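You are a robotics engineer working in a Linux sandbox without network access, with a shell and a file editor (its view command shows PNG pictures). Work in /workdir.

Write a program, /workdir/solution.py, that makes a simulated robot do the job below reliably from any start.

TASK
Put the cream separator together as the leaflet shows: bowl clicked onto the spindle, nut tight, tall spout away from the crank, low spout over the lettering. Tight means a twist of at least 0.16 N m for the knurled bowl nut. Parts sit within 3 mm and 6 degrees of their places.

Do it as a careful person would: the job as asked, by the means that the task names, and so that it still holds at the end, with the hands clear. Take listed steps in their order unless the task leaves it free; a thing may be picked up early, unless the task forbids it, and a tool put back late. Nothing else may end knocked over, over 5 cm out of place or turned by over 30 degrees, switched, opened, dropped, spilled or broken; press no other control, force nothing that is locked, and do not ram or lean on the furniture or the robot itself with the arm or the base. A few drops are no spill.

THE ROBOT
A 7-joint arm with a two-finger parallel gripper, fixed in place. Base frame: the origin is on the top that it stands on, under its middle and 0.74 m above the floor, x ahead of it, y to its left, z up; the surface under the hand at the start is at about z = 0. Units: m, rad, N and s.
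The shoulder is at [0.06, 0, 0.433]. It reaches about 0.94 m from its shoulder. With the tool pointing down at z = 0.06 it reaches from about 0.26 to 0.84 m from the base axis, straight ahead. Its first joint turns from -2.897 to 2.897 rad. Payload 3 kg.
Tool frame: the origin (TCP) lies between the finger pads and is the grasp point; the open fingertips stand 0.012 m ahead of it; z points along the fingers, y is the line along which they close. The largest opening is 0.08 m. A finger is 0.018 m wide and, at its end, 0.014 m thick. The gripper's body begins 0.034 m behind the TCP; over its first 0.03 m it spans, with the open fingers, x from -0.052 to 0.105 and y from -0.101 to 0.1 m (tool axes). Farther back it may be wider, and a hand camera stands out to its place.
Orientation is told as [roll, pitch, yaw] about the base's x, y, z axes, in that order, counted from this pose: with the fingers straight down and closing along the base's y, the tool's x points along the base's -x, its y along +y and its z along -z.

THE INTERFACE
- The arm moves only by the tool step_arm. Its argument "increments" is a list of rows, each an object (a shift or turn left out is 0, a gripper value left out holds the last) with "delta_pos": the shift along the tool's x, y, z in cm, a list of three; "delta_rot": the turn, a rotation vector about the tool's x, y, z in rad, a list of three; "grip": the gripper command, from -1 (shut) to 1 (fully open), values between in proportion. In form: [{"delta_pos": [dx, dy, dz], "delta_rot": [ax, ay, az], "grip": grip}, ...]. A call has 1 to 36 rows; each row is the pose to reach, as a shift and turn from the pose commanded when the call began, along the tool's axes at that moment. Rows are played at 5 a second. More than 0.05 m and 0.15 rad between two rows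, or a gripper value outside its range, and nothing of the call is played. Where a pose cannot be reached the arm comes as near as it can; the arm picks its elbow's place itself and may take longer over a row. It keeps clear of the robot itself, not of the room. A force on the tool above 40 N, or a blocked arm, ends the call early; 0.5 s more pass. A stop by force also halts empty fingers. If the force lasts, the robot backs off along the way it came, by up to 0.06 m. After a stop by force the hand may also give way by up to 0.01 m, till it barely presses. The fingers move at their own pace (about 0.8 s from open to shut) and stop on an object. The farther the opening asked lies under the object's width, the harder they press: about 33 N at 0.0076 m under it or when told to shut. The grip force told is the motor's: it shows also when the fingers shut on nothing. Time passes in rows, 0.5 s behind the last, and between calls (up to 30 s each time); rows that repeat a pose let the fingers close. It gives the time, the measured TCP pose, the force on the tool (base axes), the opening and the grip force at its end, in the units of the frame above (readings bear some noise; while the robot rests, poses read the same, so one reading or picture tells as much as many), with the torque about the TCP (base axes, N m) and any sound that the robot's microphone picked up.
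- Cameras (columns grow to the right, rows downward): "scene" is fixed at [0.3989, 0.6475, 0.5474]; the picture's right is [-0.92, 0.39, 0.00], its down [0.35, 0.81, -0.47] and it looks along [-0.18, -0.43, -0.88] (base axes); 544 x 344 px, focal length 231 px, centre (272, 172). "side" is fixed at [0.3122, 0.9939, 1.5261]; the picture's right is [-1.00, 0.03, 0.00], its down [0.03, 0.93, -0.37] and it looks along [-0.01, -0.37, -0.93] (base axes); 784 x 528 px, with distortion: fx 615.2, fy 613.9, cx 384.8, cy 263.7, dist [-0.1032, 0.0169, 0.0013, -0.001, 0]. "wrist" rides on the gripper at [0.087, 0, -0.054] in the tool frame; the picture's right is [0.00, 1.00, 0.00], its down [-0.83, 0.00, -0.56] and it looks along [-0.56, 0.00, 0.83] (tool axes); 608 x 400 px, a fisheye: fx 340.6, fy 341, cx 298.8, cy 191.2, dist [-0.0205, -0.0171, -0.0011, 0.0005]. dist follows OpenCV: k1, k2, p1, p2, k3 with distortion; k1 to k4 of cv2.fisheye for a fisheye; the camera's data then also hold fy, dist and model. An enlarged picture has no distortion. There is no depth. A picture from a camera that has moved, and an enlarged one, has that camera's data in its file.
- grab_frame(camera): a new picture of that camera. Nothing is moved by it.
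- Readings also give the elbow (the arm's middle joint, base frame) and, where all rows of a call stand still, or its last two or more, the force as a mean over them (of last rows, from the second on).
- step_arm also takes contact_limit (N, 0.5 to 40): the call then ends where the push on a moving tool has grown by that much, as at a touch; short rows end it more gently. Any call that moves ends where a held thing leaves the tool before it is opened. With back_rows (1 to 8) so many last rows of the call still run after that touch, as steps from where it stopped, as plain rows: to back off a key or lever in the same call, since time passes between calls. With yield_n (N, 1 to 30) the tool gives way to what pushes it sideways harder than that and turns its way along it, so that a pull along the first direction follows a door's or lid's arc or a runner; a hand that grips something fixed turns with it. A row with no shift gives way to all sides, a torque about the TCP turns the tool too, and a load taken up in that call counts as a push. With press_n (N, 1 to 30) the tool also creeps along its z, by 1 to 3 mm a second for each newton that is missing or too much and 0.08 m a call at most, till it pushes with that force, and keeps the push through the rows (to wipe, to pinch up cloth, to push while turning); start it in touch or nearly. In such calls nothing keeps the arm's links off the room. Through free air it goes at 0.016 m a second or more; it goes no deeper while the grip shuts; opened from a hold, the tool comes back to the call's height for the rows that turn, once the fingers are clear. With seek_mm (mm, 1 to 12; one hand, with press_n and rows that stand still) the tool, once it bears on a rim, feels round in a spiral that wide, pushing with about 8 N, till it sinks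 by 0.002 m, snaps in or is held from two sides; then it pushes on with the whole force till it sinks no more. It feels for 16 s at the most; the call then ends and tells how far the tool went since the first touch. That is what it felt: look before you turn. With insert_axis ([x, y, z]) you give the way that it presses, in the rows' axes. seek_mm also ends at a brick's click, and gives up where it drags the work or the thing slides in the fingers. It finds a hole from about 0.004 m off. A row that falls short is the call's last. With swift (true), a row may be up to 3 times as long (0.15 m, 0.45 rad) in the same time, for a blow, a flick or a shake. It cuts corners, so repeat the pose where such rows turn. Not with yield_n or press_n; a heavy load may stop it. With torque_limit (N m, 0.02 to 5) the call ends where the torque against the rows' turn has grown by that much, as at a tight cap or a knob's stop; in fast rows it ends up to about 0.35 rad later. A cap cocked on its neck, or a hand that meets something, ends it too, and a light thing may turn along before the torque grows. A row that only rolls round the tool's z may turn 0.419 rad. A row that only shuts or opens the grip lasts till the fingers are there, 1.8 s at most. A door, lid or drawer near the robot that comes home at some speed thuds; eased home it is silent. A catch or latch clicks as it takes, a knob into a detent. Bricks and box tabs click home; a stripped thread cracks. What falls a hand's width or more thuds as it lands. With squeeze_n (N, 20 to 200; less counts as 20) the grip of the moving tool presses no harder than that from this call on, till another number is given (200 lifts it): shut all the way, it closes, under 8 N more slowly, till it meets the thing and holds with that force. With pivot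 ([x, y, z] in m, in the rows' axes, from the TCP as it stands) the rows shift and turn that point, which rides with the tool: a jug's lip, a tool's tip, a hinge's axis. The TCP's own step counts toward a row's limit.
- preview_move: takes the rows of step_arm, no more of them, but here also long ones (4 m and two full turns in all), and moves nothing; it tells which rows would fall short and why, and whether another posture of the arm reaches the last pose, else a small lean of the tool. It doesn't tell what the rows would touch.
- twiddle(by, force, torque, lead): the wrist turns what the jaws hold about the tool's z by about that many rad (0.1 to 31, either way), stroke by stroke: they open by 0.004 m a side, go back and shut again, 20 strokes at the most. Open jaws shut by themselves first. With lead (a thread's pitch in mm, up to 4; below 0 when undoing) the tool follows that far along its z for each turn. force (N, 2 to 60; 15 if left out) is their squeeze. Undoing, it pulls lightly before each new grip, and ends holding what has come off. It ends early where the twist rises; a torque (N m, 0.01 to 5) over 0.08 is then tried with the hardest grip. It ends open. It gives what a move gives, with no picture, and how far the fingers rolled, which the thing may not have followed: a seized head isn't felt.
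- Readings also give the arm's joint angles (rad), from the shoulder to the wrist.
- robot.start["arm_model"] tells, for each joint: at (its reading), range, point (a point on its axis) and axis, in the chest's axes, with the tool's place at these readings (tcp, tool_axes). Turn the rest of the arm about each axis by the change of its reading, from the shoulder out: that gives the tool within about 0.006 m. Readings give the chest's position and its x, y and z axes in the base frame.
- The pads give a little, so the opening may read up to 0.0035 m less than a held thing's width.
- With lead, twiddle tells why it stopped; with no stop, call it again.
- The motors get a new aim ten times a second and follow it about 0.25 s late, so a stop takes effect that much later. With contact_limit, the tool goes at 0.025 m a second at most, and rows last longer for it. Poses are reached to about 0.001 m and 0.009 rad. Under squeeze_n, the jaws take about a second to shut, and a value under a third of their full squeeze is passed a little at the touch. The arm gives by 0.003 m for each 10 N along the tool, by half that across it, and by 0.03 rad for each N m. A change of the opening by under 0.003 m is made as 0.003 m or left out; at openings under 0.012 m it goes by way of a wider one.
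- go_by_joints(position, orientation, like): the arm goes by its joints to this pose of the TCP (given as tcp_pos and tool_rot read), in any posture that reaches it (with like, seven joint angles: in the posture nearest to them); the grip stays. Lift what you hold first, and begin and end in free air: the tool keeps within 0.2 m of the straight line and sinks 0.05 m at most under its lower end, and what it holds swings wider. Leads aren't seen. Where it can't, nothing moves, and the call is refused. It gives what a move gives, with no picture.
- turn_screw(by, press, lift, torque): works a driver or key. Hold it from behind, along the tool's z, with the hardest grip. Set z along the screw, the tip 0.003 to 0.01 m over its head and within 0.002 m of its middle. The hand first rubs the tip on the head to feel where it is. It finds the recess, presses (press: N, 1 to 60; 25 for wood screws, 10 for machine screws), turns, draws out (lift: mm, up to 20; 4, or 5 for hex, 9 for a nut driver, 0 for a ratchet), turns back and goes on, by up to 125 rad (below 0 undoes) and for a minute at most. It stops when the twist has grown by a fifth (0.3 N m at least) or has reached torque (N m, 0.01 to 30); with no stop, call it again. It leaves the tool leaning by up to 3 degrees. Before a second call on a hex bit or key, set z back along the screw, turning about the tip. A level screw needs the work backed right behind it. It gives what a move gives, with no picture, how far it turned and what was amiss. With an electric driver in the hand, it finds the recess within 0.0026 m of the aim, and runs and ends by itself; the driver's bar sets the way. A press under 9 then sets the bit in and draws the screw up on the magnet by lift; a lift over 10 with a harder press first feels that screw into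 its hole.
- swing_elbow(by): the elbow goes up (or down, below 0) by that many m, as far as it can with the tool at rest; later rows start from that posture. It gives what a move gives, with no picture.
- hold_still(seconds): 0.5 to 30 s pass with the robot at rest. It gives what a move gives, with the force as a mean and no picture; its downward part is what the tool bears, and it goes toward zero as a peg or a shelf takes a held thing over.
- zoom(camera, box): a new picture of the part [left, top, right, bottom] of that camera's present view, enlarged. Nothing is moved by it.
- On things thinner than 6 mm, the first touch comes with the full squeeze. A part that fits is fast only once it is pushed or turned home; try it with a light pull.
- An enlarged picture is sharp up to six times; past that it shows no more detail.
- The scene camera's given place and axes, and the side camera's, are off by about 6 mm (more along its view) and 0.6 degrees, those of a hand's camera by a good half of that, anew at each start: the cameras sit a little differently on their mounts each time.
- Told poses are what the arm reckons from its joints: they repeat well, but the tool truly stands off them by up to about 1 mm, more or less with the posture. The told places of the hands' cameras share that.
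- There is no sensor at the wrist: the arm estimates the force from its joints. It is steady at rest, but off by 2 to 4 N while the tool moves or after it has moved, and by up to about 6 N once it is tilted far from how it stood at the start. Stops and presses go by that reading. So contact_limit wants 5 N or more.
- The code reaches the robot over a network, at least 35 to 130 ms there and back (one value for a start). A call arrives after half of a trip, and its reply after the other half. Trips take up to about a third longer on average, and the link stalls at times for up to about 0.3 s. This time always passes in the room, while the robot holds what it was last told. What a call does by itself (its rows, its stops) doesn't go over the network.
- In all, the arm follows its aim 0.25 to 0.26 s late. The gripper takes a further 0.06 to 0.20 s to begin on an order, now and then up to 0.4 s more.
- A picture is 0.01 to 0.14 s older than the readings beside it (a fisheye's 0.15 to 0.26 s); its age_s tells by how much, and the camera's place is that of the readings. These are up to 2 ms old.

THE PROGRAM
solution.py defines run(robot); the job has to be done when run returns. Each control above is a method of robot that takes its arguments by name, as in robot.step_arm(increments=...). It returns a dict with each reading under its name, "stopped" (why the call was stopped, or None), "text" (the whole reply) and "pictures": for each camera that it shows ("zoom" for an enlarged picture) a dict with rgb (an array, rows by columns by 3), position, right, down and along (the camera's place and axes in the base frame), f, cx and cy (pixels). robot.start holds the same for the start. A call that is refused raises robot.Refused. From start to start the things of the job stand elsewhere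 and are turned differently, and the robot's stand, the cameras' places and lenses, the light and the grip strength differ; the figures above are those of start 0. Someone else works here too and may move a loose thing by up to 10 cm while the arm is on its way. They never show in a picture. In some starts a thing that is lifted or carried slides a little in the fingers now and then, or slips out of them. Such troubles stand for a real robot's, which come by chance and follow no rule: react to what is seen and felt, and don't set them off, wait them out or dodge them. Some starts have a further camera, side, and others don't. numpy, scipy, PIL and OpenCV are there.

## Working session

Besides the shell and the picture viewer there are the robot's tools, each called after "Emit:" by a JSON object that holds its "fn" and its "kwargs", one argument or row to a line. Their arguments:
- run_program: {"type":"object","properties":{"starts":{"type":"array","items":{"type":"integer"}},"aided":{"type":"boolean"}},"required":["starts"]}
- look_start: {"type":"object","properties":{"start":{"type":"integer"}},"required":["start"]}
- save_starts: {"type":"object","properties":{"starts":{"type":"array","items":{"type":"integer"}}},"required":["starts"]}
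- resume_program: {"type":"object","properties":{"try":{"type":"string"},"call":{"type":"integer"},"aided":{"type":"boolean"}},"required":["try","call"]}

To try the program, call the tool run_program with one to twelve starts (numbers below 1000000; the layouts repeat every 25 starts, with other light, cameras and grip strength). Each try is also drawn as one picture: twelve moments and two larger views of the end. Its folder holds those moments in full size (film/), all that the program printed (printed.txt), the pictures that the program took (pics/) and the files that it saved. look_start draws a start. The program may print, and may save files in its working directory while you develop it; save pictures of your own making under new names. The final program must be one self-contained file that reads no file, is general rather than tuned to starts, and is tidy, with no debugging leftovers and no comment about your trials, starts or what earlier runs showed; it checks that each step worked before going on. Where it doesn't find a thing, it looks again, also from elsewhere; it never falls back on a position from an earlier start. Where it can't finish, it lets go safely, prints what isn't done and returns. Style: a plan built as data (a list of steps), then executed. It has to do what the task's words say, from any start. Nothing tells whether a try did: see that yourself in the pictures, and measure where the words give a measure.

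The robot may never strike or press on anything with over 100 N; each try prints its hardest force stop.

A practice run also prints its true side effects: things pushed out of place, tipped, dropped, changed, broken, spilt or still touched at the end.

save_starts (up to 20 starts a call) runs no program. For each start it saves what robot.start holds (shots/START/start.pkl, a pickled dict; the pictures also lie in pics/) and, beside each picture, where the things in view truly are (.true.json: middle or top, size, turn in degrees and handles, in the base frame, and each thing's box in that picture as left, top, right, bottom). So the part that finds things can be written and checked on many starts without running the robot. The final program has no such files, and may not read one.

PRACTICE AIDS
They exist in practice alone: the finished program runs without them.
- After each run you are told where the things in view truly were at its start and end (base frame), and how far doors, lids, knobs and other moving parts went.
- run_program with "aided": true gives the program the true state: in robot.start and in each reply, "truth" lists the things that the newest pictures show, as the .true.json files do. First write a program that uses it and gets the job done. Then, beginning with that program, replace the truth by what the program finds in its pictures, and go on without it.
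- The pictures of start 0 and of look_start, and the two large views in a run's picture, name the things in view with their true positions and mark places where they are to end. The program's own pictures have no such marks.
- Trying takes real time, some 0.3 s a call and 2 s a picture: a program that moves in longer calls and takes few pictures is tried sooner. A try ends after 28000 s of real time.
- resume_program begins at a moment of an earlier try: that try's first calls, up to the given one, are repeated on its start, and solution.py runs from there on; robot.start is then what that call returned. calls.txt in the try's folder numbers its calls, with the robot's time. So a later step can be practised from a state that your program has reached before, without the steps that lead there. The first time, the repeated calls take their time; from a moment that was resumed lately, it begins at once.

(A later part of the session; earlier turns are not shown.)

View /workdir/tmp/ends034.png

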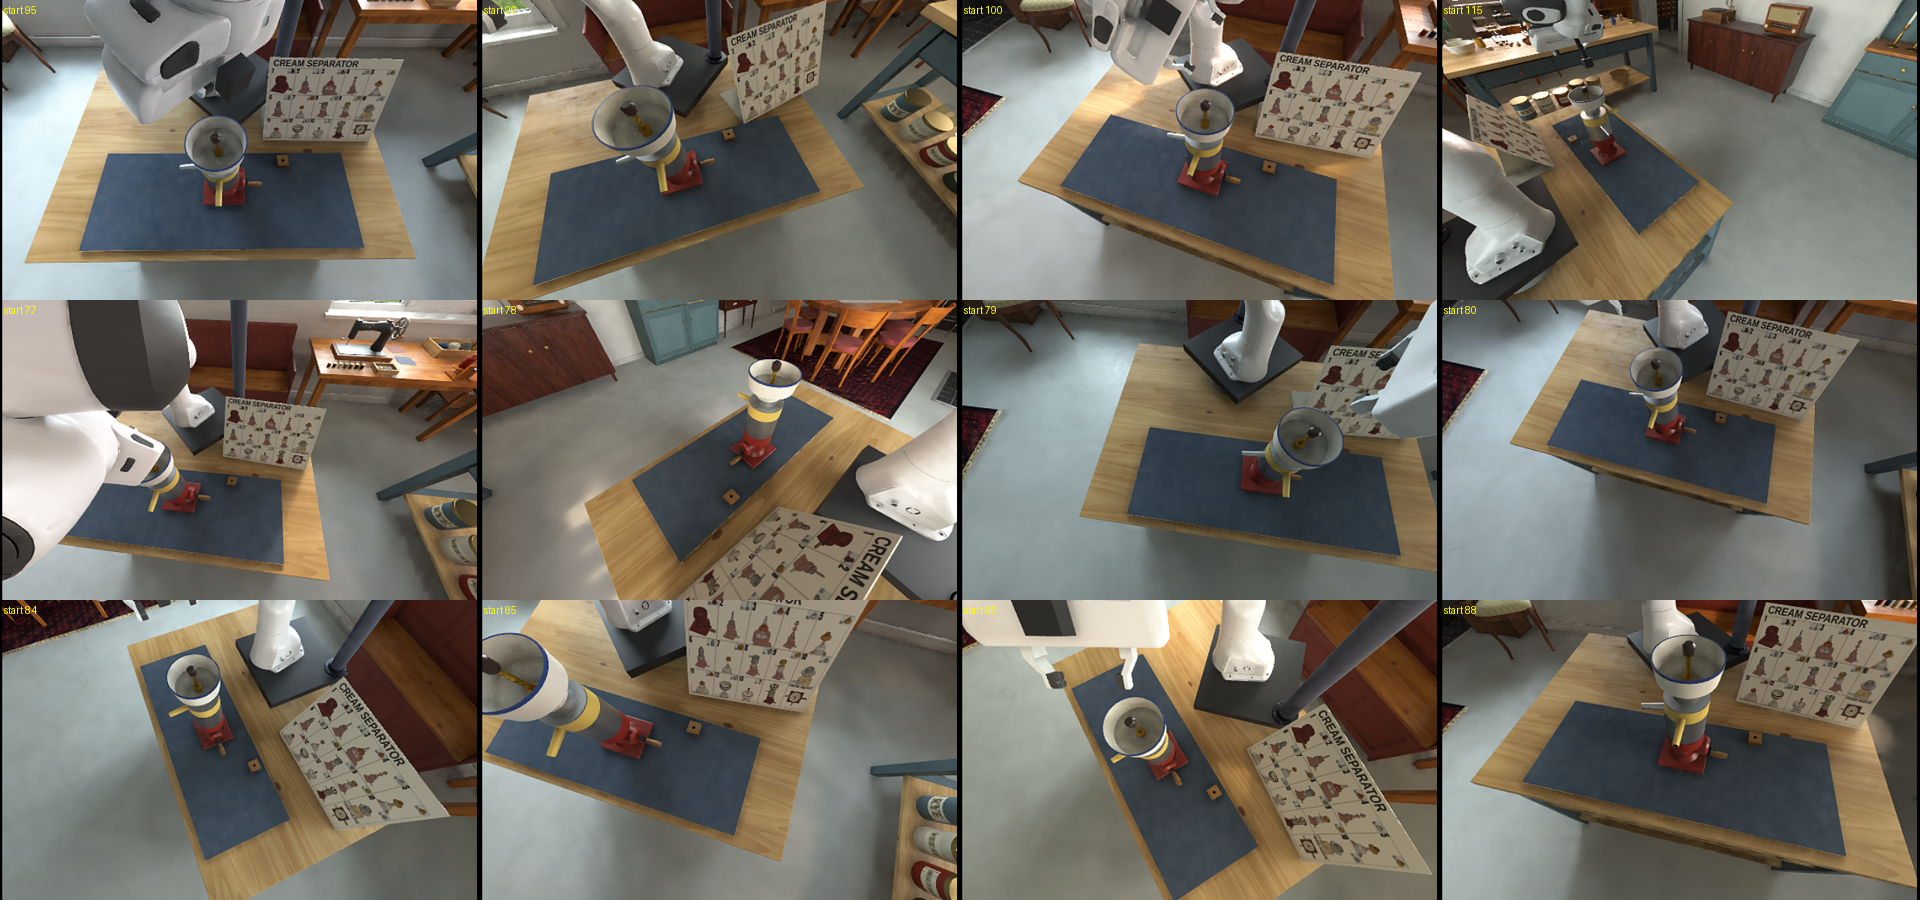

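```bash
cd /workdir && python3 - <<'EOF'
from PIL import Image, ImageDraw
import glob,os
runs=[95,96,100,115,77,78,79,80,84,85,86,88]
W,H=440,300
out=Image.new('RGB',(W*4,H*3))
for k,s in enumerate(runs):
    L=[l.split() for l in open(f'runs/034_start{s}/calls.txt')]
    tw=[i for i,l in enumerate(L) if 'twiddle' in l]
    n=int(L[tw[-1]][0])
    dur=[round(float(L[i][1])-float(L[i-1][1]),1) for i in tw]
    F=sorted((int(os.path.basename(f).split('_')[0]),f) for f in glob.glob(f'runs/034_start{s}/pics/*.png'))
    f=next(f for c,f in F if c>n)
    print(s,'twiddle durations',dur,os.path.basename(f))
    im=Image.open(f).convert('RGB'); im.thumbnail((W,H))
    ImageDraw.Draw(im).text((4,4),f'start {s}',fill=(255,0,255))
    out.paste(im,(W*(k%4),H*(k//4)))
out.save('tmp/nuts034.png')
EOF
grep -v "step_arm$\|zoom$\|go_by_joints$\|grab_frame$" runs/034_start77/calls.txt | head; echo ---; grep -n "#" solution.py | cut -c1-170; echo ---; grep -n "print(\|open(\|time\.\|truth\|pickle" solution.py | cut -c1-170
```

```text
95 twiddle durations [65.4, 65.4, 36.0] 284_zoom.png
96 twiddle durations [65.8, 66.0, 38.4] 371_zoom.png
100 twiddle durations [65.4, 63.5, 48.9] 337_zoom.png
115 twiddle durations [66.8, 64.7, 39.0] 297_zoom.png
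77 twiddle durations [64.9, 64.5, 38.1] 268_zoom.png
78 twiddle durations [66.2, 63.5, 36.8] 286_zoom.png
79 twiddle durations [65.9, 64.0, 46.7] 301_zoom.png
80 twiddle durations [65.1, 63.4, 36.7] 303_zoom.png
84 twiddle durations [66.5, 65.9, 24.3] 380_zoom.png
85 twiddle durations [66.2, 64.6, 36.9] 259_zoom.png
86 twiddle durations [66.0, 64.1, 36.8] 275_zoom.png
88 twiddle durations [64.2, 63.9, 37.0] 264_zoom.png
264 579.5 s twiddle
265 644.0 s twiddle
266 682.1 s twiddle
---
23:# ---------------------------------------------------------------- geometry
121:# ---------------------------------------------------------------- solids
342:# Colours as (log red/green, log blue/green).
368:CLOSE_UP = {STOPPER: Shape(Lathe([(0, 0), (3, 0), (4.7, 3), *KNOB]))}      # with the edges that show only in the hand
383:# The robot: its stand and mast; the forearm, from the wrist along z; the room that the wrist may take up
384:# in any posture, in tool axes; and the faces of the open pads that the hand's camera sees.
392:EYE = np.array([0.087, 0, -0.054])       # the hand's camera in tool axes
409:# ---------------------------------------------------------------- pictures
526:# ---------------------------------------------------------------- finding things
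686:# ---------------------------------------------------------------- the arm
760:        self.correction = Pose()             # from the camera's told place to its true one
761:        self.aim = self.pose                 # the pose last commanded, from which rows count
856:# ---------------------------------------------------------------- the scene
858:ASTRIDE = 0.24               # about the tilt of a part that stands across the mat's edge
933:        self.mirages = []                    # finds that a closer look did not bear out
1074:# ---------------------------------------------------------------- the plan
1081:    depths: tuple            # how far ahead of the TCP that place may lie
1082:    lean: float = 15.0       # the most that the fingers may lean from the part's axis, in degrees
1083:    least: float = 0.0       # and the least
1085:    flare: float = 0.0       # how far the faces that they bear on lean from that axis, in degrees
1086:    skew: float = 0.0        # how far askew the pads may come onto the lying part, which they turn as they close
1087:    plays: tuple = (8, 4)    # room left for each pad on the way in
1088:    slack: float = 3.0       # and on the way out
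1089:    feel: float = 0.0        # how much deeper the fingers go, to a touch
1090:    force: float = 200.0     # the most that they squeeze with, in N
1100:    entry: float             # its foot's height where it first meets the others
1101:    slide: float = 0.0       # how far above its seat it may be let go
1102:    nests: bool = False      # whether its foot goes into a rim, rather than over a stem or down a hole
1103:    yaw: float = None        # degrees from the crank, for a spout
1104:    finish: str = None       # what fastens it
1105:    travel: float = 0.0      # and how much farther down that takes it
1122:TORQUE, PITCH = 0.25, 2      # of the nut, in N m and mm
1123:SQUAT = DISTRIBUTOR, DISC, TOP_DISC, NUT, FLOAT      # these fall back on their feet when let go at a slant
1147:# ---------------------------------------------------------------- choosing how to hold
1283:        self.tried = []                      # tool poses that have been tried in the present step
1284:        self.shunned = []                    # things from which a part is being cleared away
1541:# ---------------------------------------------------------------- doing it
1553:        self.held = self.origin = None       # the hold on the part between the pads, and where that was taken
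1554:        self.astray = None                   # a part that has left the hand and has not been seen since
1555:        self.surveys = self.attempts = 0     # attempts at the seat with the present hold
1570:    # ----- getting about
1631:    # ----- looking
1748:    # ----- taking a part
1863:    # ----- setting a part down
---
843:        time.sleep(0.4)
2054:                print(f"{step.name}: it may sit up to {norm(off.p) / MM:.0f} mm off, where the fingers cannot get at it")
2073:                print(f"{step.name}: {trouble}")
2086:                print(f"On withdrawing: {trouble}")
2098:        print(f"Stopped: {trouble}. Not done: {', '.join(step.name for step in job.remaining)}.")
2100:        print("The separator is together.")
```

View /workdir/tmp/nuts034.png

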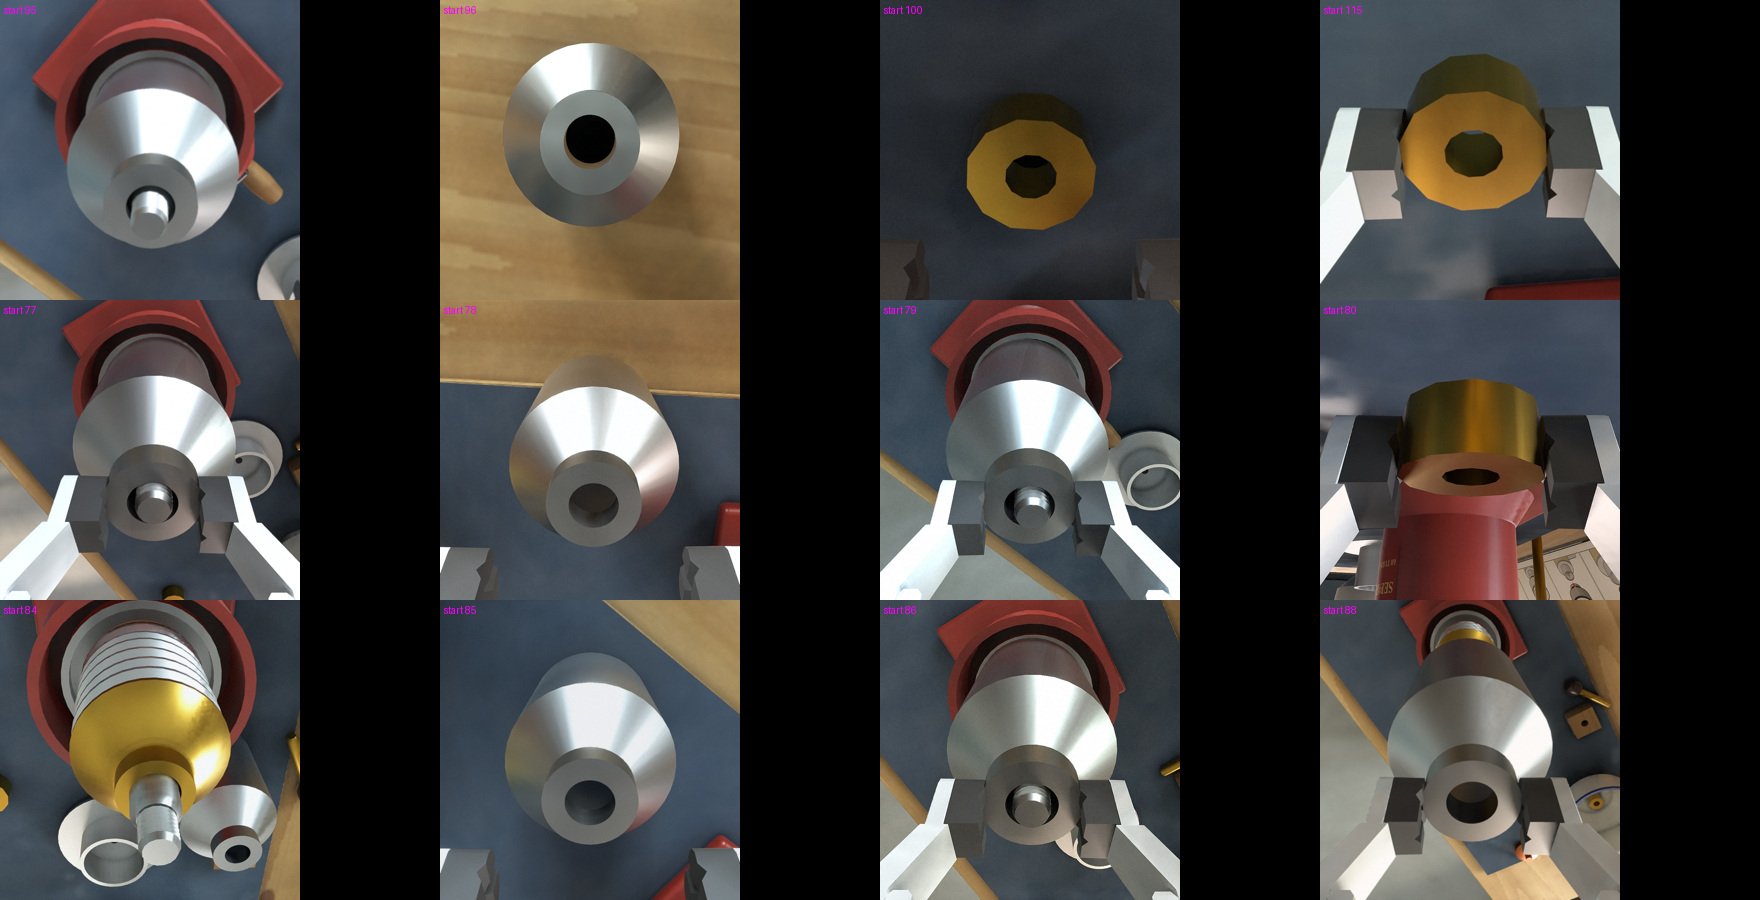

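```bash
cd /workdir && python3 - <<'EOF'
from PIL import Image, ImageDraw
import glob,os
runs=[95,96,100,115,77,78,79,80,84,85,86,88]
W,H=330,330
out=Image.new('RGB',(W*4,H*3))
for k,s in enumerate(runs):
    L=[l.split() for l in open(f'runs/034_start{s}/calls.txt')]
    last=max(i for i,l in enumerate(L) if 'twiddle' in l)
    shots=[i for i,l in enumerate(L) if l[-1] in ('zoom','grab_frame')]
    F=[f for c,f in sorted((int(os.path.basename(f).split('_')[0]),f) for f in glob.glob(f'runs/034_start{s}/pics/*.png')) if c>0]
    f=F[sum(i<last for i in shots)]
    print(s,len(shots),len(F),os.path.basename(f))
    im=Image.open(f).convert('RGB'); im.thumbnail((W,H))
    ImageDraw.Draw(im).text((4,4),f'start {s}',fill=(255,0,255))
    out.paste(im,(W*(k%4),H*(k//4)))
out.save('tmp/nuts034b.png')
EOF
sed -n 835,853p solution.py
```

```text
95 113 113 323_zoom.png
96 138 138 419_zoom.png
100 122 122 365_zoom.png
115 123 123 341_zoom.png
77 115 115 310_zoom.png
78 113 113 329_zoom.png
79 113 113 346_zoom.png
80 111 111 343_zoom.png
84 135 135 425_zoom.png
85 111 111 303_zoom.png
86 114 114 317_zoom.png
88 108 108 300_zoom.png

    def aimed(self, point, distance, yaw, tilt=0.0, off=0.5):
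        """The tool pose whose camera has the point at that distance, `off` rad from the fingers' direction."""
        R = turn(UP * yaw) @ turn([0, tilt, 0]) @ TOOL_DOWN
        return Pose(point - R @ (distance * np.array([-math.sin(off), 0, math.cos(off)]) + self.mount.p), R)

    def look(self, points=None, border=0.0):
        """A view from the hand once it has settled: all of it, or enlarged round the points."""
        time.sleep(0.4)
        if points is None:
            picture = self.robot.grab_frame(camera="wrist")["pictures"]["wrist"]
        else:
            q = (self.pose @ self.mount @ self.correction).inverse(np.reshape(points, (-1, 3)))
            uv = self.lens.pixels(q)
            half = max(50, np.ptp(uv, axis=0).max() / 2 + border / norm(q).mean() * self.lens.focal[0])
            middle = np.clip((uv.min(0) + uv.max(0)) / 2, 50, self.lens.size - 50)
            box = np.clip([middle - half, middle + half], 0, self.lens.size).astype(int)
            picture = self.robot.zoom(camera="wrist", box=box.ravel().tolist())["pictures"]["zoom"]
        return View(picture, self.correction, Thing(Shape(*hand(self.gap).solids[:7]), self.pose))
```

View /workdir/tmp/nuts034b.png

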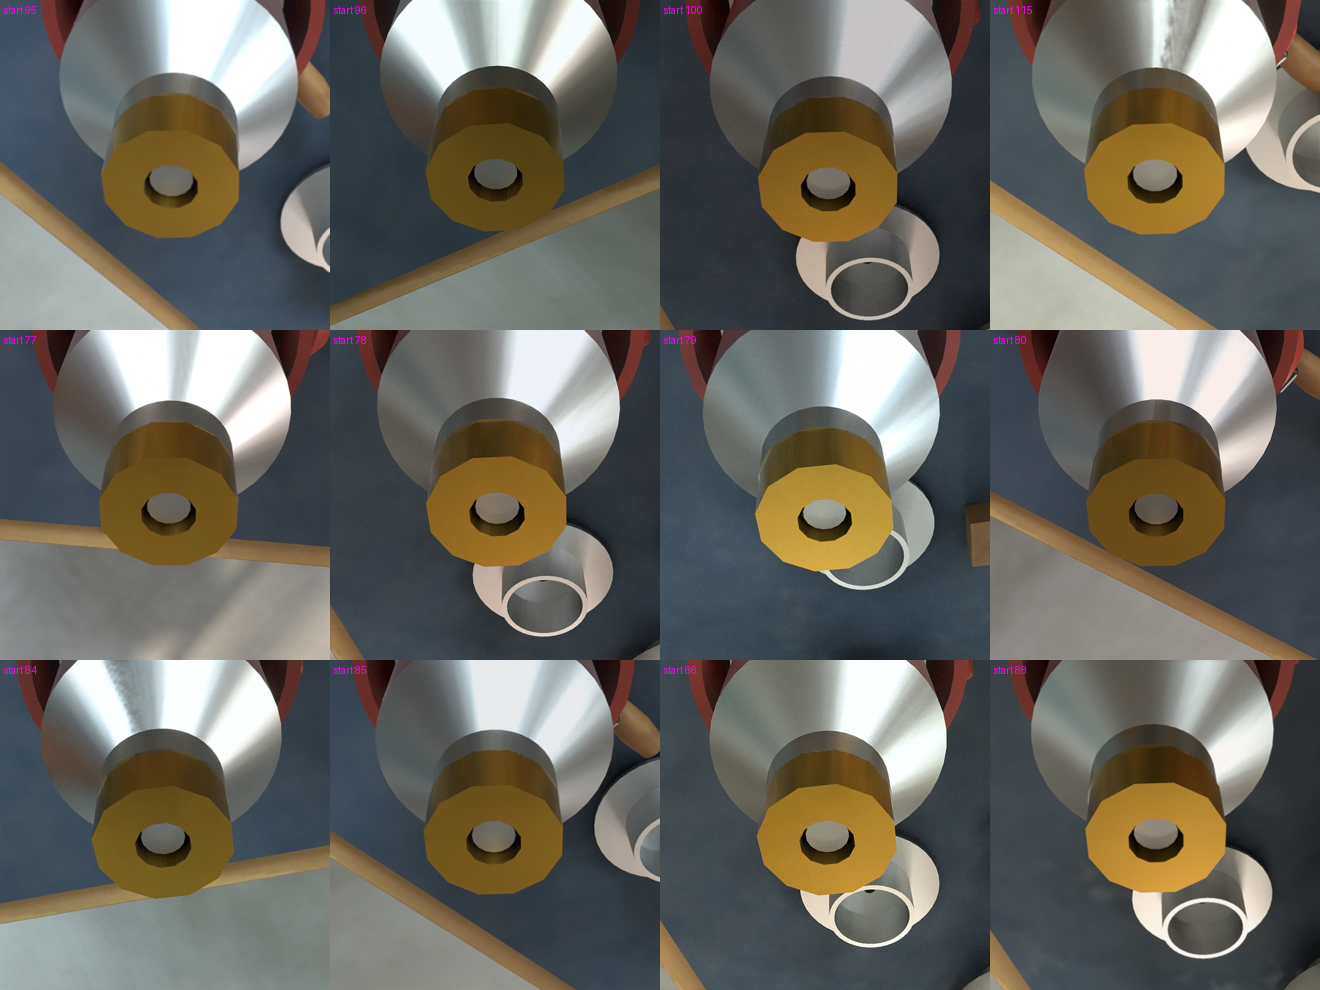

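```bash
cd /workdir && grep -h "twid" runs/*/printed.txt | grep -o "stopped: .*" | cut -c1-200 | sort | uniq -c; cmp runs/034_start88/solution.py solution.py && echo final file is the tested one
```

```text
      3 stopped: it has come off its thread and is still held
      1 stopped: the force on the tool passed its limit at 40 N (the readings are from after the stop)
     69 stopped: the twist at the wrist rose to the torque asked for
final file is the tested one
```

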